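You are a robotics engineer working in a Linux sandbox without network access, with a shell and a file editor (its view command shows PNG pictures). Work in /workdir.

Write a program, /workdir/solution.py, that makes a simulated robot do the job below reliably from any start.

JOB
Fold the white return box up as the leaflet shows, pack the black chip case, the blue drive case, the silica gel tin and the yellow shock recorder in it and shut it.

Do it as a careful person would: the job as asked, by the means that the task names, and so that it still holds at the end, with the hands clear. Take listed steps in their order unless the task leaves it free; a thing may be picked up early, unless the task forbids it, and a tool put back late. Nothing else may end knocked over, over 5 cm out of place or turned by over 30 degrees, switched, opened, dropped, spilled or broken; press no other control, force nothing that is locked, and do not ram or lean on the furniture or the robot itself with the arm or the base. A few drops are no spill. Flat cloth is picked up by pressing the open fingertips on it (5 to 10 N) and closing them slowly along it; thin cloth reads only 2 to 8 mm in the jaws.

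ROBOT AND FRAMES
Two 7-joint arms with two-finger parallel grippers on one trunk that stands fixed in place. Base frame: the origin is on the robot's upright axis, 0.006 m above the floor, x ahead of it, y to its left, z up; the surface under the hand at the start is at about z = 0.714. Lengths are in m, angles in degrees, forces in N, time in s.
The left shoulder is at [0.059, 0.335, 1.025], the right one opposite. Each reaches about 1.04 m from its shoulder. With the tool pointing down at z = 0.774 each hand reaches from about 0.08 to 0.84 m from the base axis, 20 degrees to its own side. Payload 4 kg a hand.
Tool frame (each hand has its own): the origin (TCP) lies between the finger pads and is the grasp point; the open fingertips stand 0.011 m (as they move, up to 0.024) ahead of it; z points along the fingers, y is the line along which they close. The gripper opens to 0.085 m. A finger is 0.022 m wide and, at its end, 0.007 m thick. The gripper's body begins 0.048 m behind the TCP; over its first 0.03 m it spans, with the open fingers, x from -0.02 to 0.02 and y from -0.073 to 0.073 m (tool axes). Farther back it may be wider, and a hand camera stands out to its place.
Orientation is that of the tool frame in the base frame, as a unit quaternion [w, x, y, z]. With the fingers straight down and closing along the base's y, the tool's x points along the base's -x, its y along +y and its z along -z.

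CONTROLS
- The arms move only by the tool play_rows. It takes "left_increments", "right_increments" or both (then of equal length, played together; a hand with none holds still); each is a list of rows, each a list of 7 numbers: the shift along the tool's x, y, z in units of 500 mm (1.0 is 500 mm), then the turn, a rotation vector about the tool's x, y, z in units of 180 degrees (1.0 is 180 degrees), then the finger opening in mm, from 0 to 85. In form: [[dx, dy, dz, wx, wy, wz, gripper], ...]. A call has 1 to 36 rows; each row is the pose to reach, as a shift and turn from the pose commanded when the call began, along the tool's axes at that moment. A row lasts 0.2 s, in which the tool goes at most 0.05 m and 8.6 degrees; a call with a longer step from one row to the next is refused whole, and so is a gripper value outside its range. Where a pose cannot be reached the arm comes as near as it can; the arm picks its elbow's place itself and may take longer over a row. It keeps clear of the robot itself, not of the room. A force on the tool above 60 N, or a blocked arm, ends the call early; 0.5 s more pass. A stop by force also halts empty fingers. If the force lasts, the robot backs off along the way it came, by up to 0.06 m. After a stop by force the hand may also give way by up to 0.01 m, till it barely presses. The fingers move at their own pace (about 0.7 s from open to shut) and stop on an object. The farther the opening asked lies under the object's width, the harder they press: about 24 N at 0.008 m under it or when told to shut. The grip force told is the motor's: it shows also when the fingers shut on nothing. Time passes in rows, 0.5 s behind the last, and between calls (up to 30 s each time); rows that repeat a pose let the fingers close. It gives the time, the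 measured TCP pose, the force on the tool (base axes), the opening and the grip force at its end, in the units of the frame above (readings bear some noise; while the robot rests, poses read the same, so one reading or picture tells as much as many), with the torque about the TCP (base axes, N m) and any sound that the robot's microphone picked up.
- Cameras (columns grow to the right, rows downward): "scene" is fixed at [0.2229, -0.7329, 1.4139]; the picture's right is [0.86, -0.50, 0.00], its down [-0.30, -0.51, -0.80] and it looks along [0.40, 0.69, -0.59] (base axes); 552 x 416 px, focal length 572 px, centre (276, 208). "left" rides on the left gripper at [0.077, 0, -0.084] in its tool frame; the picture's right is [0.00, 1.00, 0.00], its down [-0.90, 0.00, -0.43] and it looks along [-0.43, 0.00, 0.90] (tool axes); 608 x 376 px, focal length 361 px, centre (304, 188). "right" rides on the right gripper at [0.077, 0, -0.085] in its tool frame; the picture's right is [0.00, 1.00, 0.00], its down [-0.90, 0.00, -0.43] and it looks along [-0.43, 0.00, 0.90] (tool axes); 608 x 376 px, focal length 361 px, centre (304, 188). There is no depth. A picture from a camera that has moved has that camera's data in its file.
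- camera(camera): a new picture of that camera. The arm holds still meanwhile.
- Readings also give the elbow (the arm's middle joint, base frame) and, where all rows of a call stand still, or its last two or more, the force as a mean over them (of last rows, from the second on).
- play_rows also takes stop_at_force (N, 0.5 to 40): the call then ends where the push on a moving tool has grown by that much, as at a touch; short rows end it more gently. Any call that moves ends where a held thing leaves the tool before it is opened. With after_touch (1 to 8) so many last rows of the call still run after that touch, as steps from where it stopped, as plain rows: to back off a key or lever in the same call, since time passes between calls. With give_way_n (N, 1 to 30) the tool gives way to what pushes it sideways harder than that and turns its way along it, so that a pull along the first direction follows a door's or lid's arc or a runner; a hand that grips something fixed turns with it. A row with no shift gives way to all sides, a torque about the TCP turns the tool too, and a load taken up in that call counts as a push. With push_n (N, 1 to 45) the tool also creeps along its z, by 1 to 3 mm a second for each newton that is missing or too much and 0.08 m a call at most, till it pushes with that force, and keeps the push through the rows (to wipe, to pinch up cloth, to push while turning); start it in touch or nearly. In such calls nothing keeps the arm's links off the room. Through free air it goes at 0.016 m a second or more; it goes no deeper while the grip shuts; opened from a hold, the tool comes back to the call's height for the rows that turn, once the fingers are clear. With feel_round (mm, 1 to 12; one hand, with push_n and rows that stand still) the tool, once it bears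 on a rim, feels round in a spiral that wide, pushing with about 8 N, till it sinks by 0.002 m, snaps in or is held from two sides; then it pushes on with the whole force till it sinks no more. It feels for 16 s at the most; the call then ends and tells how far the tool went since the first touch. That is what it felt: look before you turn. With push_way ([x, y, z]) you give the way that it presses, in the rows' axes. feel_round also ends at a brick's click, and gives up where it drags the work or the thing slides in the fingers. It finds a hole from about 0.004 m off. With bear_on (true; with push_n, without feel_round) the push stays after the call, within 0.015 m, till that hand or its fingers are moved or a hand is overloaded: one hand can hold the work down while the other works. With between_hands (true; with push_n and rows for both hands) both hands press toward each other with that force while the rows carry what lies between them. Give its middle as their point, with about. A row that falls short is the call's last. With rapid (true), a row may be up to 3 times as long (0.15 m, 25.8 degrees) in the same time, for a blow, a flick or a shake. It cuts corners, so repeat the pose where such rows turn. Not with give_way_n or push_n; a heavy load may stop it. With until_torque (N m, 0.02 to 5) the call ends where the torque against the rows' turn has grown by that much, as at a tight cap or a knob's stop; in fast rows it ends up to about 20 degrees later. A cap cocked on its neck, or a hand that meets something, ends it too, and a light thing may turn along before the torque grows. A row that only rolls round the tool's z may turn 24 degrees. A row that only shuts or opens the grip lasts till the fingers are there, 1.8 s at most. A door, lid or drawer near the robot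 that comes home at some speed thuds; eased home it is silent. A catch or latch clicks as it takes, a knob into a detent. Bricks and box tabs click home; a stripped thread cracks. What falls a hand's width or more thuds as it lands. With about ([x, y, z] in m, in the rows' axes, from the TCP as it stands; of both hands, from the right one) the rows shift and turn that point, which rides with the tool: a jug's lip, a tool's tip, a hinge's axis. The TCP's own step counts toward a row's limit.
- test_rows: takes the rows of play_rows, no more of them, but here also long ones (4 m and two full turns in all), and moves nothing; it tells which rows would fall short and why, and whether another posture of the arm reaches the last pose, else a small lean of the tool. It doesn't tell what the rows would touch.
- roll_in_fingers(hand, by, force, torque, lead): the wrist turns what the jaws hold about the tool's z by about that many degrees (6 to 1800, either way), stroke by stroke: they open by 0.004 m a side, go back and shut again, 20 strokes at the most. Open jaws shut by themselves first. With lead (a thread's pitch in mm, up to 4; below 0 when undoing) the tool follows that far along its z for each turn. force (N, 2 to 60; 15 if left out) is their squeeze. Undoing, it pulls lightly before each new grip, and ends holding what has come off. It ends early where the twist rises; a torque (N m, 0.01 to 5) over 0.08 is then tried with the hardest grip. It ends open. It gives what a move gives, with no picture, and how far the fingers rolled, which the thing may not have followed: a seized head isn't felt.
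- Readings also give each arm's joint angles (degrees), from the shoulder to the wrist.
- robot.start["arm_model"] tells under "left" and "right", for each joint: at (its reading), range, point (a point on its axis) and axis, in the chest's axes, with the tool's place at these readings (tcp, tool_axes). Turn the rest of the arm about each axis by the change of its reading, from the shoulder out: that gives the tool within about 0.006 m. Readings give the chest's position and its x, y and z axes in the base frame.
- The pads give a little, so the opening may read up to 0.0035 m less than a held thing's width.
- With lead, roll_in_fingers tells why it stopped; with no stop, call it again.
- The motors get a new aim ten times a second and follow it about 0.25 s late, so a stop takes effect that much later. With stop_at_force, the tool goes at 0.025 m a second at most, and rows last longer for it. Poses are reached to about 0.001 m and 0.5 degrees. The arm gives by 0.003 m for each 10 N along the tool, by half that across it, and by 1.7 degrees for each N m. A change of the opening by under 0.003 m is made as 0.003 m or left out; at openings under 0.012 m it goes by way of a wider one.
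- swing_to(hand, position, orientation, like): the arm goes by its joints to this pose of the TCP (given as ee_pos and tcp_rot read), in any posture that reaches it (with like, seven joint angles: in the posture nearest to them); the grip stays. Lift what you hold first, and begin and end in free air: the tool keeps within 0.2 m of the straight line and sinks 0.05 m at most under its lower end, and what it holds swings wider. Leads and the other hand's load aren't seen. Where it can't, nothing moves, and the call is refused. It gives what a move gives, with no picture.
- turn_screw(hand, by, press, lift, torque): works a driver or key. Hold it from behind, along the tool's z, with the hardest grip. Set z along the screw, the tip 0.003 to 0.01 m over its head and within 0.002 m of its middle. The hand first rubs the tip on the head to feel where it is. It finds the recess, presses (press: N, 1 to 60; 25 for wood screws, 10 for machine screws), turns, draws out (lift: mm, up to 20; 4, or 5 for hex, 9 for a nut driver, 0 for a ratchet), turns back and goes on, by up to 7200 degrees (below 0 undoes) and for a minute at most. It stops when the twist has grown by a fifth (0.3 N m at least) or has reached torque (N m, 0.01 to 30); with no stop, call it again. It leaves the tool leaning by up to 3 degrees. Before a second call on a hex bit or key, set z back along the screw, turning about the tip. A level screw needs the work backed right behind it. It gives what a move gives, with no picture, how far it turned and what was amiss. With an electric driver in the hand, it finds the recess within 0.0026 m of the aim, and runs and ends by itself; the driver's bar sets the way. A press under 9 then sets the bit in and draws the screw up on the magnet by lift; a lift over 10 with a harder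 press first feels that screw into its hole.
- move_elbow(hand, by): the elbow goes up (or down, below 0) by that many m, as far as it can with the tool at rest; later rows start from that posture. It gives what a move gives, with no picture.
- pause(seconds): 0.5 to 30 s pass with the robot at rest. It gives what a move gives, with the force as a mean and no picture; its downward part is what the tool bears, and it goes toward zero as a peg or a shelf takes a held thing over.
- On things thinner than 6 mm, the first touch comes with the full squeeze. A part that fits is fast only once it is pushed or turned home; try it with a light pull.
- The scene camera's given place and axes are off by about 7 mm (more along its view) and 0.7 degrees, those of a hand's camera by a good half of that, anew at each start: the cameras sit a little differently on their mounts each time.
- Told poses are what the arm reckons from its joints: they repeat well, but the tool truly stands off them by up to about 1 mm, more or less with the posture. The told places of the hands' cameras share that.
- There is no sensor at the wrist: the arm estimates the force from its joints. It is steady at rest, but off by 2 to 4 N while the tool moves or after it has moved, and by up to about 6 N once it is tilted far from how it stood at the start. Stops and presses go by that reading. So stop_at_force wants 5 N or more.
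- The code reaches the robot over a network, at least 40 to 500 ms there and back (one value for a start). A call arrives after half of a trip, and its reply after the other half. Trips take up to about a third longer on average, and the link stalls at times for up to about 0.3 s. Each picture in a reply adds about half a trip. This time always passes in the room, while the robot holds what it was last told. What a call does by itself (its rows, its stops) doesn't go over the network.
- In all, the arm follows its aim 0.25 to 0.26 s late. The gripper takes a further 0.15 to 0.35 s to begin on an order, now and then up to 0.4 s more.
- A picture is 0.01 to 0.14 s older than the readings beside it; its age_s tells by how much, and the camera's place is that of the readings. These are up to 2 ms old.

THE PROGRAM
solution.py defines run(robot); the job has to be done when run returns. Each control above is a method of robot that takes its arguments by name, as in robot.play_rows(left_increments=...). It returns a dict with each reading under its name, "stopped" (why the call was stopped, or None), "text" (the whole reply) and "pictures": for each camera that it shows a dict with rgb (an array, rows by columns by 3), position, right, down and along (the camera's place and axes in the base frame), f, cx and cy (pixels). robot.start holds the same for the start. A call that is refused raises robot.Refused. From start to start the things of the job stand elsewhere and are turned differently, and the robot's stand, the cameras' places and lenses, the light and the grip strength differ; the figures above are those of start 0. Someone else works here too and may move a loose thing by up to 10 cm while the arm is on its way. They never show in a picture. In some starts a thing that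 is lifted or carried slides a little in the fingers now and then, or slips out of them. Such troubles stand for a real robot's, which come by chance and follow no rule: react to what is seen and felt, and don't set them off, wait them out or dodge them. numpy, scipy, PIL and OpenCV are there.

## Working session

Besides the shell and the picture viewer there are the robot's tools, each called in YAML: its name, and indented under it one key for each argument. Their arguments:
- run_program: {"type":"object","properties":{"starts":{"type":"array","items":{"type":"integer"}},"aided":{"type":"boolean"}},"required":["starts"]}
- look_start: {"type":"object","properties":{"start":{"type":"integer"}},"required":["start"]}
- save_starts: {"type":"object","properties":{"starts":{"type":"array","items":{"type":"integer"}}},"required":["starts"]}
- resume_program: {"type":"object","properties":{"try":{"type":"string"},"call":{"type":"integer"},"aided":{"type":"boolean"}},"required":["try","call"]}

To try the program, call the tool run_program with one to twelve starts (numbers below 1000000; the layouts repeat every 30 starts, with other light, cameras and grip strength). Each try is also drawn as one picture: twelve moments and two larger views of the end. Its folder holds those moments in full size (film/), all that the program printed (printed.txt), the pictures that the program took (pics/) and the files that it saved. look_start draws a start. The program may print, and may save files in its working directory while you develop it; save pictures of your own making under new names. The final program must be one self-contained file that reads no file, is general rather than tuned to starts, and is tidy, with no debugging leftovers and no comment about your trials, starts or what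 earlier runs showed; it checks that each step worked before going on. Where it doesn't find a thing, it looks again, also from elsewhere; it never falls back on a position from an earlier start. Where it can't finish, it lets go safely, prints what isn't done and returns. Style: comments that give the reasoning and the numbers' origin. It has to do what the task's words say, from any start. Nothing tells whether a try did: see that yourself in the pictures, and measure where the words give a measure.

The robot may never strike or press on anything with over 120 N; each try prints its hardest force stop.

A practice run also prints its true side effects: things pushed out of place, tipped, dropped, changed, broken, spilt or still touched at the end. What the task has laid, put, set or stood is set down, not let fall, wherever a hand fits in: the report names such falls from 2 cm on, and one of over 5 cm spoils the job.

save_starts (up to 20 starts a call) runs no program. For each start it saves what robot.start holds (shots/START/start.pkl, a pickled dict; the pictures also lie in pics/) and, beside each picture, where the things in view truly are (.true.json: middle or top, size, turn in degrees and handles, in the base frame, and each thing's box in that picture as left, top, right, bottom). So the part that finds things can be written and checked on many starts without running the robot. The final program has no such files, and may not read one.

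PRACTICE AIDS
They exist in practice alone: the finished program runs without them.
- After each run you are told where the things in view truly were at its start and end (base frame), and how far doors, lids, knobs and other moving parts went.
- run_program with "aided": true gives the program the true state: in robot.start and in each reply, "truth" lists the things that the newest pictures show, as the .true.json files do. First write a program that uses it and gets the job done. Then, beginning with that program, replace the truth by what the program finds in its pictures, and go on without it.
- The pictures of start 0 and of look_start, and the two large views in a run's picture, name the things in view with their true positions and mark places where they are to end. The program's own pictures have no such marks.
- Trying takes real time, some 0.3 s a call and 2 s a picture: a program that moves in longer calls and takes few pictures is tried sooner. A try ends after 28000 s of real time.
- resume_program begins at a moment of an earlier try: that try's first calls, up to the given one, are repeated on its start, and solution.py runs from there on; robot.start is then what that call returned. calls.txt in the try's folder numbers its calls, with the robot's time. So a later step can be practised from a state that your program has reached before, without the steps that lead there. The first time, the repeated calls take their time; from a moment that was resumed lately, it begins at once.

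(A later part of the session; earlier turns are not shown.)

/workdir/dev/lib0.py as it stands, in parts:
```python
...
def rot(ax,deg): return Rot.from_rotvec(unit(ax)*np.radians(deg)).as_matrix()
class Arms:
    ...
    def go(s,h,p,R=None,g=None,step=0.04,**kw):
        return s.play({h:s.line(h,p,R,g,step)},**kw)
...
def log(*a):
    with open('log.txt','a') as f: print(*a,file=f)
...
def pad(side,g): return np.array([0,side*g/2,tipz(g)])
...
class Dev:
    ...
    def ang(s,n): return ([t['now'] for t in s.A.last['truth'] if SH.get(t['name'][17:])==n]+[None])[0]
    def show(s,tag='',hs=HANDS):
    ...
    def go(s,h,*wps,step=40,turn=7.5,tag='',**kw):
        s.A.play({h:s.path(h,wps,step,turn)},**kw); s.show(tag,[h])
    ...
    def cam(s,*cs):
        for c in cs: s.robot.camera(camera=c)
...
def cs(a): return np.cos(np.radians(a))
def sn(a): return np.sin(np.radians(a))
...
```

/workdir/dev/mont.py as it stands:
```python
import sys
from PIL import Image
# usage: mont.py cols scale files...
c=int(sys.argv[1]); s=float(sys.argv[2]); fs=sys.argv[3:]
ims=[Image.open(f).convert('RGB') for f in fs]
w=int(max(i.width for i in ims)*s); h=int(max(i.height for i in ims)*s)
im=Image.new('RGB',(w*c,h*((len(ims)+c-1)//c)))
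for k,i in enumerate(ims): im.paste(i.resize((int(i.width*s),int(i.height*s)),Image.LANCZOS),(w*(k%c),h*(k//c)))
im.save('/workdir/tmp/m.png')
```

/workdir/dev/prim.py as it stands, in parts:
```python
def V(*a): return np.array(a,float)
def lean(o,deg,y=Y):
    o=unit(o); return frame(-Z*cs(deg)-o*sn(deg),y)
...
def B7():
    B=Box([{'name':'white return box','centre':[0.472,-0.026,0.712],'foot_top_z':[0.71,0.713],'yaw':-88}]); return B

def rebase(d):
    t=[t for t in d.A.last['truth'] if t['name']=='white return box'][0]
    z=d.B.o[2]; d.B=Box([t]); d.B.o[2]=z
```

resume_program:
  try: "011_start7"
  call: 22
  aided: true

```text
start 7: the program ran to its end; ended at 168 s after 44 calls; force stops 0; side effects: rb box is still touched; picture: runs/013_start7/film.png
truly, at the start (base frame, m): white return box middle [0.472, -0.026, 0.712], turned -88.0 degrees; black chip case middle [0.285, -0.227, 0.719], turned 82.0 degrees; white return box inside top [0.474, -0.026, 0.713], turned -88.0 degrees; blue drive case middle [0.394, -0.236, 0.719], turned -150.0 degrees; silica gel tin middle [0.53, -0.228, 0.719], turned -90.0 degrees; yellow shock recorder middle [0.636, -0.23, 0.719], turned 154.0 degrees; folded blue t-shirt middle [0.446, -0.462, 0.74], turned -92.0 degrees; folded blue t-shirt middle [0.464, -0.458, 0.719], turned -95.0 degrees; white return box front wall middle [0.36, -0.03, 0.712], turned to -0.0 degrees (shut 90.0, open 0.0); white return box wall top middle [0.331, -0.031, 0.712], turned to -0.0 degrees (shut 90.0, open 0.0); white return box inner wall middle [0.302, -0.032, 0.712], turned to -0.0 degrees (shut 90.0, open 0.0); white return box left front ear middle [0.355, 0.097, 0.712], turned to -0.0 degrees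 (shut 90.0, open 0.0); white return box left side middle [0.467, 0.101, 0.712], turned to 0.0 degrees (shut 90.0, open 0.0); white return box right front ear middle [0.364, -0.157, 0.712], turned to -0.0 degrees (shut 90.0, open 0.0); return box leaflet middle [0.807, -0.439, 0.843], turned -96.0 degrees; white return box right side middle [0.476, -0.153, 0.712], turned to 0.0 degrees (shut 90.0, open 0.0)
truly, at the end (base frame, m): white return box middle [0.477, -0.028, 0.712], turned -88.0 degrees; black chip case middle [0.285, -0.227, 0.719], turned 82.0 degrees; white return box inside top [0.479, -0.028, 0.713], turned -88.0 degrees; blue drive case middle [0.394, -0.236, 0.719], turned -150.0 degrees; silica gel tin middle [0.53, -0.228, 0.719], turned -90.0 degrees; yellow shock recorder middle [0.636, -0.23, 0.719], turned 154.0 degrees; white return box left side middle [0.473, 0.08, 0.737], turned to 75.8 degrees (shut 90.0, open 0.0); white return box left back ear middle [0.559, 0.056, 0.744], turned to 86.0 degrees (shut 90.0, open 0.0); white return box left front ear middle [0.385, 0.049, 0.744], turned to 79.4 degrees (shut 90.0, open 0.0); white return box back wall middle [0.589, -0.023, 0.712], turned to 0.0 degrees (shut 90.0, open 0.0); white return box right front ear middle [0.392, -0.109, 0.743], turned to 80.7 degrees (shut 90.0, open 0.0); white return box front wall middle [0.365, -0.032, 0.712], turned to 0.5 degrees (shut 90.0, open 0.0); white return box right back ear middle [0.564, -0.103, 0.742], turned to 87.1 degrees (shut 90.0, open 0.0); white return box wall top middle [0.336, -0.033, 0.712], turned to -0.6 degrees (shut 90.0, open 0.0); white return box right side middle [0.481, -0.134, 0.737], turned to 78.7 degrees (shut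 90.0, open 0.0); white return box inner wall middle [0.308, -0.034, 0.712], turned to -0.4 degrees (shut 90.0, open 0.0)
truly, parts that move: white return box front wall turns from 90 (shut) to 0 (open) degrees: -0 at the start, -0 to 7.7 on the way, 0.5 at the end; white return box wall top turns from 90 (shut) to 0 (open) degrees: -0 at the start, -0.6 to 6.3 on the way, -0.6 at the end; white return box inner wall turns from 90 (shut) to 0 (open) degrees: -0 at the start, -0.4 to 5.7 on the way, -0.4 at the end; white return box left front ear turns from 90 (shut) to 0 (open) degrees: -0 at the start, -1.1 to 140.3 on the way, 79.4 at the end; white return box left side turns from 90 (shut) to 0 (open) degrees: 0 at the start, 0 to 90.9 on the way, 75.8 at the end; white return box right front ear turns from 90 (shut) to 0 (open) degrees: -0 at the start, -1 to 141.6 on the way, 80.7 at the end; white return box right side turns from 90 (shut) to 0 (open) degrees: 0 at the start, 0 to 90.9 on the way, 78.7 at the end; white return box back wall turns from 90 (shut) to 0 (open) degrees: 0 at the start, 0 to 0 on the way, 0 at the end
```

```bash
cd /workdir; d=$(ls -d runs/* | tail -1); cat $d/log.txt; tail -3 $d/calls.txt; python3 dev/mont.py 2 1 $(ls $d/pics/*.png | tail -4)
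```

```text
resume 83.7 83.7
86s  l:[-135.5 138.2 15.7] F[5 1 -0] g0 box[1 -0 2]0/0 RS=82 LS=81  
88s ear l:[-137.9 100.8 16.0] F[3 1 0] g0 LFE=17 LS=90  
89s ear l:[-128.7 76.9 16.2] F[2 -1 1] g0 LFE=45  
91s ear l:[-58.6 66.1 16.1] F[0 -2 -0] g0 LFE=140 LS=81  
95s wait box[2 -0 2]0/0  
98s ear l:[-121.8 69.9 66.2] F[1 -0 -1] g0 LFE=80 LS=79  
100s  l:[135.2 138.0 17.0] F[2 0 -0] g0  
101s ear l:[137.6 100.8 16.5] F[4 1 1] g0 LBE=18 LS=91  
102s ear l:[128.3 77.4 15.9] F[2 1 0] g0 LBE=47  
105s ear l:[51.8 71.3 16.3] F[2 0 -0] g0 LBE=151 LS=78  
108s wait LS=76  
111s ear l:[121.4 70.2 66.7] F[1 -2 1] g0 box[2 1 2]0/0 LBE=86  
114s  l:[-0.1 199.5 150.3] F[2 -1 0] g0  
117s  r:[-0.7 -200.3 149.8] F[1 1 -1] g0 box[1 -0 2]0/0  
120s  l:[11.1 24.4 18.2] F[-0 -0 1] g0  
121s hold l:[11.4 24.9 3.2] F[-4 6 24] g0 box[2 -0 2]0/0  
124s  r:[135.9 -138.7 16.2] F[-0 1 -1] g0 box[0 0 2]0/0  
126s ear r:[137.5 -101.1 16.5] F[-0 -2 -1] g0 RBE=17 RS=90  
127s ear r:[128.4 -76.7 16.4] F[2 -1 -1] g0 RBE=45  
130s ear r:[51.9 -72.3 15.7] F[1 2 1] g0 RBE=151 RS=77  
134s wait  
136s ear r:[122.0 -70.6 65.5] F[1 -0 -0] g0 box[-0 -1 2]0/0 RBE=87  
140s  r:[-134.9 -138.0 16.1] F[1 -1 -0] g0  
141s ear r:[-137.1 -100.6 16.1] F[-1 -2 -0] g0 RFE=18 RS=90  
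143s ear r:[-128.3 -76.4 16.1] F[-1 -1 -1] g0 RFE=47  
145s ear r:[-58.7 -66.6 15.6] F[-1 2 1] g0 RFE=142 RS=81  
148s wait  
151s ear r:[-122.3 -70.3 66.4] F[-1 1 -2] g0 RFE=81 RS=79  
154s  r:[-200.4 0.4 101.6] F[0 -1 -0] g30  
156s  r:[-200.8 -0.5 9.9] F[0 -0 0] g30 box[0 0 2]0/0  
158s scoop r:[-190.8 -0.5 1.4] F[-11 0 5] g31 box[1 -0 2]0/0  
159s 15 r:[-185.6 -1.2 26.4] F[-6 -1 -2] g31 box[3 -0 2]0/0 IW=6 WT=6 FW=8  
161s 30 r:[-171.6 -0.1 51.2] F[-0 -1 -2] g30 IW=-0 WT=-1 FW=0  
163s 45 r:[-157.0 0.2 70.7] F[0 -0 -1] g30 box[3 -1 2]0/0  
165s 60 r:[-136.3 -0.8 86.2] F[-1 1 -2] g30  
166s 75 r:[-112.1 -0.2 96.6] F[-1 -0 -1] g30  
168s 90 r:[-87.1 -0.5 100.0] F[-1 1 0] g30  
64 168.1 s play_rows
65 168.2 s camera
66 168.3 s camera
```

```bash
cd /workdir; sed -n 54,60p runs/013_start7/calls.txt; cat > dev/e2.py <<'EOF'
def run(robot):
    d=Dev(robot,B7()); rebase(d)
    h='right'
    H=V(-86.5,0,1.5); o=-X; w=106; g=30; inter=7
    P=lambda a,r: H+r*(o*cs(a)+Z*sn(a))
    d.go(h,P(0,w+5)-1.5*Z,P(0,w-inter)-1.5*Z,step=3,tag='scoop')
    for a0 in [0,15,30,45,60,75]:
        d.go(h,*[P(a,w-np.interp(a,[0,20,60,90],[7,12,12,8])) for a in np.arange(a0+3,a0+16,3)],tag=a0+15)
    d.cam('right','scene')
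    if d.ang('FW')<50: return
    C=V(-83,0,52.5)
    Q=lambda f,r: C+r*(Z*cs(f)+X*sn(f))
    for f0 in [0,20,40,60,80,100]:
        d.go(h,*[Q(f,np.interp(f,[0,90],[48,44])) for f in np.arange(f0+5,f0+21,5)],tag=f0+20)
    d.cam('right','scene')
EOF
cat runs/013_start7/state.txt dev/lib0.py dev/prim.py dev/e2.py > solution.py
```

```text
54 154.3 s play_rows
55 154.3 s camera
56 154.5 s camera
57 155.7 s play_rows
58 157.9 s play_rows
59 159.4 s play_rows
60 161.0 s play_rows
```

resume_program:
  try: "013_start7"
  call: 57
  aided: true

```text
start 7: the program ran to its end; ended at 168 s after 9 calls; force stops 0; side effects: rb box is still touched; picture: runs/014_start7/film.png
truly, at the start (base frame, m): white return box middle [0.472, -0.026, 0.712], turned -88.0 degrees; black chip case middle [0.285, -0.227, 0.719], turned 82.0 degrees; white return box inside top [0.474, -0.026, 0.713], turned -88.0 degrees; blue drive case middle [0.394, -0.236, 0.719], turned -150.0 degrees; silica gel tin middle [0.53, -0.228, 0.719], turned -90.0 degrees; yellow shock recorder middle [0.636, -0.23, 0.719], turned 154.0 degrees; folded blue t-shirt middle [0.446, -0.462, 0.74], turned -92.0 degrees; folded blue t-shirt middle [0.464, -0.458, 0.719], turned -95.0 degrees; white return box front wall middle [0.36, -0.03, 0.712], turned to -0.0 degrees (shut 90.0, open 0.0); white return box wall top middle [0.331, -0.031, 0.712], turned to -0.0 degrees (shut 90.0, open 0.0); white return box inner wall middle [0.302, -0.032, 0.712], turned to -0.0 degrees (shut 90.0, open 0.0); white return box left front ear middle [0.355, 0.097, 0.712], turned to -0.0 degrees (shut 90.0, open 0.0); white return box left side middle [0.467, 0.101, 0.712], turned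 to 0.0 degrees (shut 90.0, open 0.0); white return box right front ear middle [0.364, -0.157, 0.712], turned to -0.0 degrees (shut 90.0, open 0.0); return box leaflet middle [0.807, -0.439, 0.843], turned -96.0 degrees; white return box right side middle [0.476, -0.153, 0.712], turned to 0.0 degrees (shut 90.0, open 0.0)
truly, at the end (base frame, m): white return box middle [0.478, -0.028, 0.712], turned -88.0 degrees; black chip case middle [0.285, -0.227, 0.719], turned 82.0 degrees; white return box inside top [0.48, -0.028, 0.713], turned -88.0 degrees; blue drive case middle [0.394, -0.236, 0.719], turned -150.0 degrees; silica gel tin middle [0.53, -0.228, 0.719], turned -90.0 degrees; yellow shock recorder middle [0.636, -0.23, 0.719], turned 154.0 degrees; white return box left side middle [0.474, 0.08, 0.737], turned to 75.8 degrees (shut 90.0, open 0.0); white return box left back ear middle [0.56, 0.056, 0.744], turned to 86.0 degrees (shut 90.0, open 0.0); white return box left front ear middle [0.387, 0.049, 0.744], turned to 79.4 degrees (shut 90.0, open 0.0); white return box back wall middle [0.59, -0.023, 0.712], turned to 0.0 degrees (shut 90.0, open 0.0); white return box right front ear middle [0.394, -0.109, 0.743], turned to 80.6 degrees (shut 90.0, open 0.0); white return box front wall middle [0.366, -0.032, 0.712], turned to 0.7 degrees (shut 90.0, open 0.0); white return box right back ear middle [0.566, -0.103, 0.742], turned to 87.0 degrees (shut 90.0, open 0.0); white return box wall top middle [0.337, -0.033, 0.713], turned to 0.4 degrees (shut 90.0, open 0.0); white return box right side middle [0.483, -0.134, 0.737], turned to 78.7 degrees (shut 90.0, open 0.0); white return box inner wall middle [0.309, -0.034, 0.713], turned to -1.2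 degrees (shut 90.0, open 0.0)
truly, parts that move: white return box front wall turns from 90 (shut) to 0 (open) degrees: -0 at the start, -0 to 12.3 on the way, 0.7 at the end; white return box wall top turns from 90 (shut) to 0 (open) degrees: -0 at the start, -0 to 15 on the way, 0.4 at the end; white return box inner wall turns from 90 (shut) to 0 (open) degrees: -0 at the start, -1.2 to 14 on the way, -1.2 at the end; white return box left front ear turns from 90 (shut) to 0 (open) degrees: -0 at the start, -1.1 to 140.3 on the way, 79.4 at the end; white return box left side turns from 90 (shut) to 0 (open) degrees: 0 at the start, 0 to 90.9 on the way, 75.8 at the end; white return box right front ear turns from 90 (shut) to 0 (open) degrees: -0 at the start, -1 to 141.6 on the way, 80.6 at the end; white return box right side turns from 90 (shut) to 0 (open) degrees: 0 at the start, 0 to 90.9 on the way, 78.7 at the end; white return box back wall turns from 90 (shut) to 0 (open) degrees: 0 at the start, 0 to 0 on the way, 0 at the end
```

```bash
cd /workdir; d=$(ls -d runs/* | tail -1); cat $d/log.txt; tail -3 $d/calls.txt; python3 dev/mont.py 2 1 $(ls $d/pics/*.png | tail -4)
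```

```text
resume 155.7 155.7
158s scoop r:[-191.0 -0.5 1.4] F[-11 0 5] g31 box[1 -0 2]0/0 LS=76 LBE=86 LFE=79 RFE=81 RBE=87 RS=79  
159s 15 r:[-184.1 -2.1 25.2] F[-10 -2 -1] g31 box[4 -1 2]0/0 IW=7 WT=8 FW=6  
161s 30 r:[-173.3 -1.9 47.5] F[-9 -2 1] g31 IW=14 WT=15 FW=12  
163s 45 r:[-152.4 -0.2 68.0] F[-1 -1 -2] g30 WT=0 IW=-1 FW=1  
165s 60 r:[-134.1 0.1 82.0] F[-1 0 0] g30  
167s 75 r:[-111.5 -0.1 93.8] F[-2 -1 -0] g30  
168s 90 r:[-86.8 0.2 98.5] F[-1 1 0] g30  
64 168.2 s play_rows
65 168.3 s camera
66 168.4 s camera
```

```bash
cd /workdir; cat > dev/e2.py <<'EOF'
def run(robot):
    d=Dev(robot,B7()); rebase(d)
    h='right'
    H=V(-141,0,1.5); o=-X; w=52; g=30; inter=11
    u=lambda a:o*cs(a)+Z*sn(a)
    P=lambda a,r: H+r*u(a)
    d.go(h,P(0,w+5)-1.5*Z,P(0,w-inter)-1.5*Z,step=3,tag='scoop')
    d.go(h,*[P(a,w-inter-1) for a in np.arange(6,31,6)])
    d.go(h,*[P(a,w-inter-1) for a in np.arange(36,79,6)])
    d.go(h,P(60,w-3),P(40,w+3),P(35,w+20),step=6)
    if d.ang('IW')<5: return
    d.go(h,(P(0,w+10)+30*Z,lean(o,25,-X),0,pad(0,0)+[0,-7,0]),P(0,w+8)+8*Z)
    Q=lambda a,f,r: V(-86.5,0,1.5)+54*u(a)+r*u(a+f)
    d.go(h,Q(0,25,42),Q(5,45,36),Q(15,55,34),step=6)
    d.go(h,*[(Q(a,55,34),lean(o,25*(90-a)/75,-X)) for a in np.arange(20,56,5)])
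    d.go(h,*[(Q(a,55,34),lean(o,25*(90-a)/75,-X)) for a in np.arange(60,91,5)])
    d.cam('right','scene')
    c=V(-68,0,72); g=38
    d.go(h,(c,None,g,pad(0,g)),c,c,c)
    d.go(h,[-68,0,62],step=4)
    d.go(h,[-68,0,54],step=4)
    d.cam('right')
    d.go(h,[-68,0,44],step=4)
    d.go(h,[-68,0,32],step=4)
    d.cam('right')
    for g,z in [(30,26),(22,20),(14,15),(6,15)]:
        c=V(-87+max(g,9)/2,0,z)
        d.go(h,(c,None,g,pad(0,g)),c,c,step=3)
    d.cam('right')
    d.go(h,(c,None,50,pad(0,g)),c,c,c,c+100*Z)
    d.cam('right','scene')
EOF
cat runs/013_start7/state.txt dev/lib0.py dev/prim.py dev/e2.py > solution.py
```

```text
(no output)
```

resume_program:
  try: "013_start7"
  call: 57
  aided: true

```text
start 7: the program ran to its end; ended at 190 s after 25 calls; force stops 0; side effects: rb box is still touched; picture: runs/015_start7/film.png
truly, at the start (base frame, m): white return box middle [0.472, -0.026, 0.712], turned -88.0 degrees; black chip case middle [0.285, -0.227, 0.719], turned 82.0 degrees; white return box inside top [0.474, -0.026, 0.713], turned -88.0 degrees; blue drive case middle [0.394, -0.236, 0.719], turned -150.0 degrees; silica gel tin middle [0.53, -0.228, 0.719], turned -90.0 degrees; yellow shock recorder middle [0.636, -0.23, 0.719], turned 154.0 degrees; folded blue t-shirt middle [0.446, -0.462, 0.74], turned -92.0 degrees; folded blue t-shirt middle [0.464, -0.458, 0.719], turned -95.0 degrees; white return box front wall middle [0.36, -0.03, 0.712], turned to -0.0 degrees (shut 90.0, open 0.0); white return box wall top middle [0.331, -0.031, 0.712], turned to -0.0 degrees (shut 90.0, open 0.0); white return box inner wall middle [0.302, -0.032, 0.712], turned to -0.0 degrees (shut 90.0, open 0.0);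 white return box left front ear middle [0.355, 0.097, 0.712], turned to -0.0 degrees (shut 90.0, open 0.0); white return box left side middle [0.467, 0.101, 0.712], turned to 0.0 degrees (shut 90.0, open 0.0); white return box right front ear middle [0.364, -0.157, 0.712], turned to -0.0 degrees (shut 90.0, open 0.0); return box leaflet middle [0.807, -0.439, 0.843], turned -96.0 degrees; white return box right side middle [0.476, -0.153, 0.712], turned to 0.0 degrees (shut 90.0, open 0.0)
truly, at the end (base frame, m): white return box middle [0.482, -0.028, 0.712], turned -88.0 degrees; black chip case middle [0.285, -0.227, 0.719], turned 82.0 degrees; white return box inside top [0.484, -0.028, 0.713], turned -88.0 degrees; blue drive case middle [0.394, -0.236, 0.719], turned -150.0 degrees; silica gel tin middle [0.53, -0.228, 0.719], turned -90.0 degrees; yellow shock recorder middle [0.636, -0.23, 0.719], turned 154.0 degrees; white return box left side middle [0.478, 0.08, 0.737], turned to 75.8 degrees (shut 90.0, open 0.0); white return box left back ear middle [0.564, 0.056, 0.744], turned to 85.9 degrees (shut 90.0, open 0.0); white return box left front ear middle [0.39, 0.048, 0.744], turned to 79.4 degrees (shut 90.0, open 0.0); white return box back wall middle [0.594, -0.023, 0.712], turned to 0.0 degrees (shut 90.0, open 0.0); white return box front wall middle [0.37, -0.032, 0.712], turned to -0.0 degrees (shut 90.0, open 0.0); white return box right back ear middle [0.57, -0.103, 0.742], turned to 86.9 degrees (shut 90.0, open 0.0); white return box right side middle [0.487, -0.134, 0.737], turned to 78.7 degrees (shut 90.0, open 0.0); white return box right front ear middle [0.397, -0.109, 0.743], turned to 80.6 degrees (shut 90.0, open 0.0); white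 return box wall top middle [0.341, -0.033, 0.712], turned to 4.9 degrees (shut 90.0, open 0.0); white return box inner wall middle [0.315, -0.035, 0.723], turned to 19.2 degrees (shut 90.0, open 0.0)
truly, parts that move: white return box front wall turns from 90 (shut) to 0 (open) degrees: -0 at the start, -0.1 to 4.1 on the way, -0 at the end; white return box wall top turns from 90 (shut) to 0 (open) degrees: -0 at the start, -0 to 14.6 on the way, 4.9 at the end; white return box inner wall turns from 90 (shut) to 0 (open) degrees: -0 at the start, -0 to 46.4 on the way, 19.2 at the end; white return box left front ear turns from 90 (shut) to 0 (open) degrees: -0 at the start, -0 to 79.4 on the way, 79.4 at the end; white return box left side turns from 90 (shut) to 0 (open) degrees: 0 at the start, 0 to 75.8 on the way, 75.8 at the end; white return box right front ear turns from 90 (shut) to 0 (open) degrees: -0 at the start, -0 to 80.7 on the way, 80.6 at the end; white return box right side turns from 90 (shut) to 0 (open) degrees: 0 at the start, 0 to 78.7 on the way, 78.7 at the end; white return box left back ear turns from 90 (shut) to 0 (open) degrees: 86.1 at the start, 85.9 to 86.1 on the way, 85.9 at the end
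```

```bash
cd /workdir; d=$(ls -d runs/* | tail -1); cat $d/log.txt; tail -3 $d/calls.txt; python3 dev/mont.py 3 0.8 $(ls $d/pics/*.png | tail -6)
```

```text
resume 155.7 155.7
158s scoop r:[-188.6 -1.0 1.5] F[-12 -1 6] g32 box[3 -0 2]0/0 LS=76 LBE=86 LFE=79 RFE=81 RBE=87 RS=79  
160s  r:[-182.8 -2.6 20.5] F[-10 -1 0] g32 box[6 -0 2]0/0 IW=6 WT=6 FW=4  
162s  r:[-157.4 -2.3 45.7] F[-14 -4 16] g32 box[8 -0 2]0/0 IW=46 WT=15 FW=-0  
165s  r:[-200.0 -0.3 42.8] F[0 -0 -1] g30 IW=19 WT=5  
166s  r:[-196.5 -0.6 34.9] F[1 -0 0] g0  ["right hand out of reach, approached as far as the arm can: row 3 (row 3: the arm would meet the robot's body; "]
170s  r:[-144.0 0.4 69.5] F[1 -1 0] g0  
172s  r:[-97.7 0.3 97.3] F[-1 -0 -2] g0  
174s  r:[-51.0 0.1 90.8] F[0 -1 -2] g0  
176s  r:[-60.3 0.0 88.7] F[1 0 0] g38  
177s  r:[-60.9 1.0 80.4] F[-1 -1 6] g38  
178s  r:[-60.0 3.9 78.7] F[-3 -0 15] g38  
179s  r:[-59.4 8.0 76.5] F[-6 1 28] g38  
181s  r:[-59.5 12.0 74.2] F[-10 2 44] g38  
182s  r:[-61.7 13.3 71.8] F[-8 3 50] g30  
184s  r:[-64.2 15.0 69.8] F[-6 3 55] g22 box[8 -1 2]0/0  
186s  r:[-66.6 16.9 67.6] F[-5 4 59] g14  
187s  r:[-68.7 15.8 67.2] F[-3 5 58] g6  
190s  r:[-72.1 -0.1 132.5] F[0 1 -2] g50  
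80 189.6 s play_rows
81 189.6 s camera
82 189.7 s camera
```

```bash
cd /workdir; cat > dev/e3.py <<'EOF'
import time
def run(robot):
    d=Dev(robot,B7()); A=d.A
    def test(paths):
        a={h+'_increments':[[*map(float,A.R[h].T@(p-A.p[h])/0.5),*map(float,Rot.from_matrix(A.R[h].T@R).as_rotvec()/np.pi),float(g)] for p,R,g in v] for h,v in paths.items()}
        t=time.time(); r=robot.test_rows(**a); return r,time.time()-t
    A.go('left',[0.45,0.4,1.0],g=0); A.go('right',[0.45,-0.2,0.9],rot(Z,90)@D,g=0)
    first=True
    for y in [-0.15,-0.05,0.03,0.1,0.18]:
        for R in [rot(Z,90)@D,lean(-X,20,-X)]:
            r,t=test({'right':[(V(0.4,y,0.74),R,30)]+[(V(x,y,0.74),R,30) for x in np.arange(0.33,0.1,-0.01)]})
            if first: log(r); first=False
            log(y,round(t,1),r['text'][:230])
    for yaw in [0,90,180]:
        R=rot(Z,yaw)@D
        r,t=test({'left':[(V(0.45,0.4,1.0),rot(Z,yaw/2)@D,0),(V(0.45,0.1,0.9),R,0)]+[(V(0.45,y,0.9),R,0) for y in np.arange(0.09,-0.19,-0.01)]})
        log('hands',yaw,r['text'][:300])
    for name,R in [('back edge',lean(Y,22,Y)),('side edge',lean(Y,22,-X)),('flat',lean(Y,0,-X))]:
        d.go('right',([0,-160,100],lean(-Y,10,Y),30,pad(-1,30)))
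        d.go('left',([0,60,100],R,0)); rebase(d)
        d.go('left',[0,60,15]); d.go('left',[0,60,-14],step=6,tag=name)
        d.go('right',[0,-160,8])
        for y in [-146,-140,-134]:
            d.go('right',[0,-157 if y==-146 else y-5,0],[0,y,0],step=3); d.show()
        d.go('right',[0,-160,3],step=5); d.show()
        d.go('left',[0,60,30])
    d.go('left',([0,60,200],D,0))
    d.go('right',([0,-200,150],lean(-Y,60,-X),85,pad(0,0)))
    d.cam('right')
    d.go('left',([0,60,200],rot(Z,90)@D,0)); d.cam('right')
    d.go('left',([0,60,200],None,40),[0,60,200],[0,60,200]); d.cam('right')
    d.go('left',([0,60,200],None,85),[0,60,200],[0,60,200]); d.cam('right')
EOF
cat dev/lib0.py dev/prim.py dev/e3.py > solution.py
```

```text
(no output)
```

run_program:
  starts: [7]
  aided: true

```text
start 7: the program ran to its end; ended at 72 s after 54 calls; force stops 0; side effects: none; picture: runs/016_start7/film.png
truly, at the start (base frame, m): white return box middle [0.472, -0.026, 0.712], turned -88.0 degrees; black chip case middle [0.285, -0.227, 0.719], turned 82.0 degrees; white return box inside top [0.474, -0.026, 0.713], turned -88.0 degrees; blue drive case middle [0.394, -0.236, 0.719], turned -150.0 degrees; silica gel tin middle [0.53, -0.228, 0.719], turned -90.0 degrees; yellow shock recorder middle [0.636, -0.23, 0.719], turned 154.0 degrees; folded blue t-shirt middle [0.446, -0.462, 0.74], turned -92.0 degrees; folded blue t-shirt middle [0.464, -0.458, 0.719], turned -95.0 degrees; white return box front wall middle [0.36, -0.03, 0.712], turned to -0.0 degrees (shut 90.0, open 0.0); white return box wall top middle [0.331, -0.031, 0.712], turned to -0.0 degrees (shut 90.0, open 0.0); white return box inner wall middle [0.302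, -0.032, 0.712], turned to -0.0 degrees (shut 90.0, open 0.0); white return box left front ear middle [0.355, 0.097, 0.712], turned to -0.0 degrees (shut 90.0, open 0.0); white return box left side middle [0.467, 0.101, 0.712], turned to 0.0 degrees (shut 90.0, open 0.0); white return box right front ear middle [0.364, -0.157, 0.712], turned to -0.0 degrees (shut 90.0, open 0.0); return box leaflet middle [0.807, -0.439, 0.843], turned -96.0 degrees; white return box right side middle [0.476, -0.153, 0.712], turned to 0.0 degrees (shut 90.0, open 0.0)
truly, at the end (base frame, m): white return box middle [0.474, -0.021, 0.712], turned -88.0 degrees; black chip case middle [0.285, -0.227, 0.719], turned 82.0 degrees; white return box inside top [0.476, -0.021, 0.713], turned -88.0 degrees; blue drive case middle [0.394, -0.236, 0.719], turned -150.0 degrees; silica gel tin middle [0.53, -0.228, 0.719], turned -90.0 degrees; yellow shock recorder middle [0.636, -0.23, 0.719], turned 154.0 degrees; white return box right side middle [0.478, -0.148, 0.712], turned to 1.3 degrees (shut 90.0, open 0.0); white return box right back ear middle [0.59, -0.145, 0.713], turned to 0.0 degrees (shut 90.0, open 0.0); white return box right front ear middle [0.366, -0.152, 0.713], turned to 0.0 degrees (shut 90.0, open 0.0); white return box left side middle [0.47, 0.106, 0.712], turned to 0.0 degrees (shut 90.0, open 0.0); white return box front wall middle [0.362, -0.025, 0.712], turned to 0.1 degrees (shut 90.0, open 0.0); white return box back wall middle [0.586, -0.018, 0.712], turned to -0.0 degrees (shut 90.0, open 0.0); folded blue t-shirt middle [0.446, -0.462, 0.74], turned -92.0 degrees; white return box left front ear middle [0.358, 0.102, 0.712], turned to 0.0 degrees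 (shut 90.0, open 0.0); white return box left back ear middle [0.582, 0.109, 0.712], turned to 0.1 degrees (shut 90.0, open 0.0); folded blue t-shirt middle [0.464, -0.458, 0.719], turned -95.0 degrees
truly, parts that move: white return box front wall turns from 90 (shut) to 0 (open) degrees: -0 at the start, -0 to 0.1 on the way, 0.1 at the end; white return box wall top turns from 90 (shut) to 0 (open) degrees: -0 at the start, -0 to -0 on the way, -0 at the end; white return box inner wall turns from 90 (shut) to 0 (open) degrees: -0 at the start, -0 to -0 on the way, -0 at the end; white return box left front ear turns from 90 (shut) to 0 (open) degrees: -0 at the start, -0 to -0 on the way, 0 at the end; white return box left side turns from 90 (shut) to 0 (open) degrees: 0 at the start, 0 to 0 on the way, 0 at the end; white return box right front ear turns from 90 (shut) to 0 (open) degrees: -0 at the start, -0 to -0 on the way, 0 at the end; white return box right side turns from 90 (shut) to 0 (open) degrees: 0 at the start, 0 to 1.3 on the way, 1.3 at the end; white return box right back ear turns from 90 (shut) to 0 (open) degrees: 0 at the start, 0 to 0 on the way, 0 at the end
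```

```bash
cd /workdir; d=$(ls -d runs/* | tail -1); cut -c1-900 $d/log.txt; python3 dev/mont.py 2 1 $(ls $d/pics/*.png | tail -4)
```

```text
{'stopped': None, 'text': 'right hand would fall short: row 14, 15, 16, 17, 18, 19, 20, 21, 22, 23, 24 (row 14: joint 4 at its end (1 is at the shoulder); short by 0.009 m and 0.0 degrees; no clear posture reaches the last pose from here)', 'right hand would fall short': 'row 14, 15, 16, 17, 18, 19, 20, 21, 22, 23, 24 (row 14: joint 4 at its end (1 is at the shoulder); short by 0.009 m and 0.0 degrees; no clear posture reaches the last pose from here)', 'truth': [{'name': 'white return box', 'centre': [0.472, -0.026, 0.712], 'size': [0.203, 0.173, 0.003], 'yaw': -88.0, 'tilt': 0, 'foot_top_z': [0.71, 0.713]}, {'name': 'black chip case', 'centre': [0.285, -0.227, 0.719], 'size': [0.051, 0.051, 0.017], 'yaw': 82.0, 'tilt': 0, 'foot_top_z': [0.71, 0.727]}, {'name': 'white return box inside', 'top': [0.474, -0.026, 0.713], 'size': [0.176, 0.136], 'yaw': -88.0}, {'name': 'blue drive case', 'c
-0.15 0.4 right hand would fall short: row 14, 15, 16, 17, 18, 19, 20, 21, 22, 23, 24 (row 14: joint 4 at its end (1 is at the shoulder); short by 0.009 m and 0.0 degrees; no clear posture reaches the last pose from here)
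-0.15 0.3 right hand would fall short: row 3, 4, 5, 6, 7, 8, 9, 10, 11, 12, 13, 14, 15, 16, 17, 18, 19, 20, 21, 22, 23, 24 (row 3: joint 4 at its end (1 is at the shoulder); short by 0.006 m and 0.0 degrees; no clear posture reaches the las
-0.05 0.3 right hand would fall short: row 18, 19, 20, 21, 22, 23, 24 (row 18: the arm would meet the robot's body; short by 0.008 m and 0.0 degrees; no clear posture reaches the last pose from here)
-0.05 0.3 right hand would fall short: row 18, 19, 20, 21, 22, 23, 24 (row 18: the arm would meet the robot's body; short by 0.009 m and 0.0 degrees; no clear posture reaches the last pose from here)
0.03 0.3 right hand would fall short: row 18, 19, 20, 21, 22, 23, 24 (row 18: the arm would meet the robot's body; short by 0.008 m and 0.0 degrees; no clear posture reaches the last pose from here)
0.03 0.3 right hand would fall short: row 10, 11, 12, 13, 14, 15, 16, 17, 18, 19, 20, 21, 22, 23, 24 (row 10: the arm would meet the robot's body; short by 0.01 m and 0.0 degrees; no clear posture reaches the last pose from here)
0.1 0.3 right hand would fall short: row 18, 19, 20, 21, 22, 23, 24 (row 18: the arm would meet the robot's body; short by 0.008 m and 0.0 degrees; no clear posture reaches the last pose from here)
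0.1 0.3 right hand would fall short: row 10, 11, 12, 13, 14, 15, 16, 17, 18, 19, 20, 21, 22, 23, 24 (row 10: the arm would meet the robot's body; short by 0.006 m and 0.0 degrees; no clear posture reaches the last pose from here)
0.18 0.3 right hand would fall short: row 18, 19, 20, 21, 22, 23, 24 (row 18: the arm would meet the robot's body; short by 0.008 m and 0.0 degrees; no clear posture reaches the last pose from here)
0.18 0.4 right hand would fall short: row 10, 11, 12, 13, 14, 15, 16, 17, 18, 19, 20, 21, 22, 23, 24 (row 10: the arm would meet the robot's body; short by 0.01 m and 0.0 degrees; no clear posture reaches the last pose from here)
hands 0 left hand would fall short: row 23, 24, 25, 26, 27, 28, 29, 30, 31 (row 23: the arm would meet the other arm; short by 0.008 m and 0.0 degrees; no clear posture reaches the last pose from here; it does with the tool turned by [-30.0, 0.0, 0.0] degrees about the base axes)
hands 90 left hand would fall short: row 23, 24, 25, 26, 27, 28, 29, 30, 31 (row 23: the arm would meet the other arm; short by 0.01 m and 0.0 degrees; no clear posture reaches the last pose from here; it does with the tool turned by [0.0, -30.0, 0.0] degrees about the base axes)
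hands 180 left hand would fall short: row 22, 23, 24, 25, 26, 27, 28, 29, 30, 31 (row 22: the arm would meet the other arm; short by 0.008 m and 0.0 degrees; no clear posture reaches the last pose from here; it does with the tool turned by [0.0, -30.0, 0.0] degrees about the base axes)
10s  r:[-0.2 -160.6 100.4] F[1 2 -0] g30 box[0 0 2]0/0  
13s  l:[0.1 59.8 99.9] F[2 -2 0] g0  
14s  l:[0.2 58.9 14.4] F[-0 -1 1] g0  
16s back edge l:[-0.1 59.5 3.1] F[-9 5 36] g0  
18s  r:[0.4 -160.1 8.8] F[-0 1 -0] g30  
20s  r:[0.1 -151.6 1.4] F[-2 -10 2] g31  
20s  l:[0.1 59.3 3.1] F[-9 5 36] g0 r:[0.1 -151.6 1.4] F[-2 -10 2] g31  
21s  r:[-0.0 -150.8 1.1] F[-1 -16 4] g32  
21s  l:[0.1 59.5 3.1] F[-9 5 36] g0 r:[-0.0 -150.8 1.1] F[-1 -16 4] g32  
23s  r:[1.1 -148.7 1.3] F[-1 -20 5] g33 box[1 1 2]0/0  
23s  l:[1.1 60.7 2.9] F[-8 8 37] g0 r:[1.1 -148.7 1.3] F[-1 -20 5] g33  
25s  r:[-0.0 -159.5 3.1] F[-0 1 -2] g30  
25s  l:[1.1 60.7 2.9] F[-8 8 36] g0 r:[-0.0 -159.5 3.1] F[-0 1 -2] g30  
26s  l:[0.2 59.7 30.1] F[-1 -0 0] g0  
27s  r:[0.8 -160.1 100.4] F[1 -0 -1] g30  
30s  l:[0.3 59.3 100.2] F[-0 -2 0] g0  
31s  l:[-0.0 59.6 14.6] F[0 -1 2] g0 box[0 0 2]0/0  
33s side edge l:[0.5 59.6 6.5] F[-7 7 42] g0  
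34s  r:[0.1 -160.4 8.1] F[0 -0 1] g30  
36s  r:[0.2 -151.1 1.1] F[-1 -8 2] g31  
36s  l:[0.6 59.5 6.5] F[-7 7 42] g0 r:[0.2 -151.1 1.1] F[-1 -8 2] g31  
37s  r:[0.5 -150.3 1.0] F[-0 -16 2] g32  
37s  l:[0.7 59.5 6.5] F[-7 7 42] g0 r:[0.5 -150.3 1.0] F[-0 -16 2] g32  
39s  r:[0.6 -149.5 1.3] F[-0 -22 2] g33  
39s  l:[0.8 59.7 6.5] F[-7 8 42] g0 r:[0.6 -149.5 1.3] F[-0 -22 2] g33  
42s  r:[-0.8 -160.5 2.9] F[1 2 0] g30  
42s  l:[0.9 59.7 6.5] F[-7 7 42] g0 r:[-0.8 -160.5 2.9] F[1 2 0] g30  
43s  l:[0.2 60.1 29.9] F[1 0 -1] g0 box[0 1 2]0/0  
44s  r:[-0.4 -160.4 100.4] F[-0 1 -1] g30  
46s  l:[-0.1 59.8 99.9] F[2 0 0] g0  
47s  l:[0.8 59.4 15.2] F[2 1 0] g0 box[0 0 2]0/0  
48s flat l:[0.0 59.8 2.6] F[-6 7 31] g0  
50s  r:[0.0 -159.9 8.3] F[0 0 -0] g30  
52s  r:[0.1 -151.5 1.2] F[-2 -9 2] g32 box[-0 -1 2]0/0  
52s  l:[0.3 59.6 2.6] F[-6 7 31] g0 r:[0.1 -151.5 1.2] F[-2 -9 2] g32  
54s  r:[0.0 -150.9 1.2] F[-1 -16 4] g33  
54s  l:[0.4 59.7 2.6] F[-6 7 31] g0 r:[0.0 -150.9 1.2] F[-1 -16 4] g33  
55s  r:[0.7 -147.5 1.2] F[-1 -19 3] g33 box[1 3 2]0/0  
55s  l:[1.9 60.8 2.5] F[-4 7 30] g0 r:[0.7 -147.5 1.2] F[-1 -19 3] g33  
57s  r:[-0.2 -159.9 4.3] F[-0 1 -2] g30  
57s  l:[1.9 60.7 2.5] F[-4 7 30] g0 r:[-0.2 -159.9 4.3] F[-0 1 -2] g30  
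58s  l:[-0.1 60.3 30.2] F[2 -1 -1] g0  
61s  l:[0.3 59.4 200.2] F[1 -0 1] g0  
65s  r:[0.4 -200.8 150.6] F[1 0 -0] g85  
68s  l:[-0.1 59.1 200.1] F[2 0 0] g0  
70s  l:[0.5 60.2 200.2] F[3 -0 0] g40  
72s  l:[0.6 60.2 200.2] F[3 0 0] g85  
```

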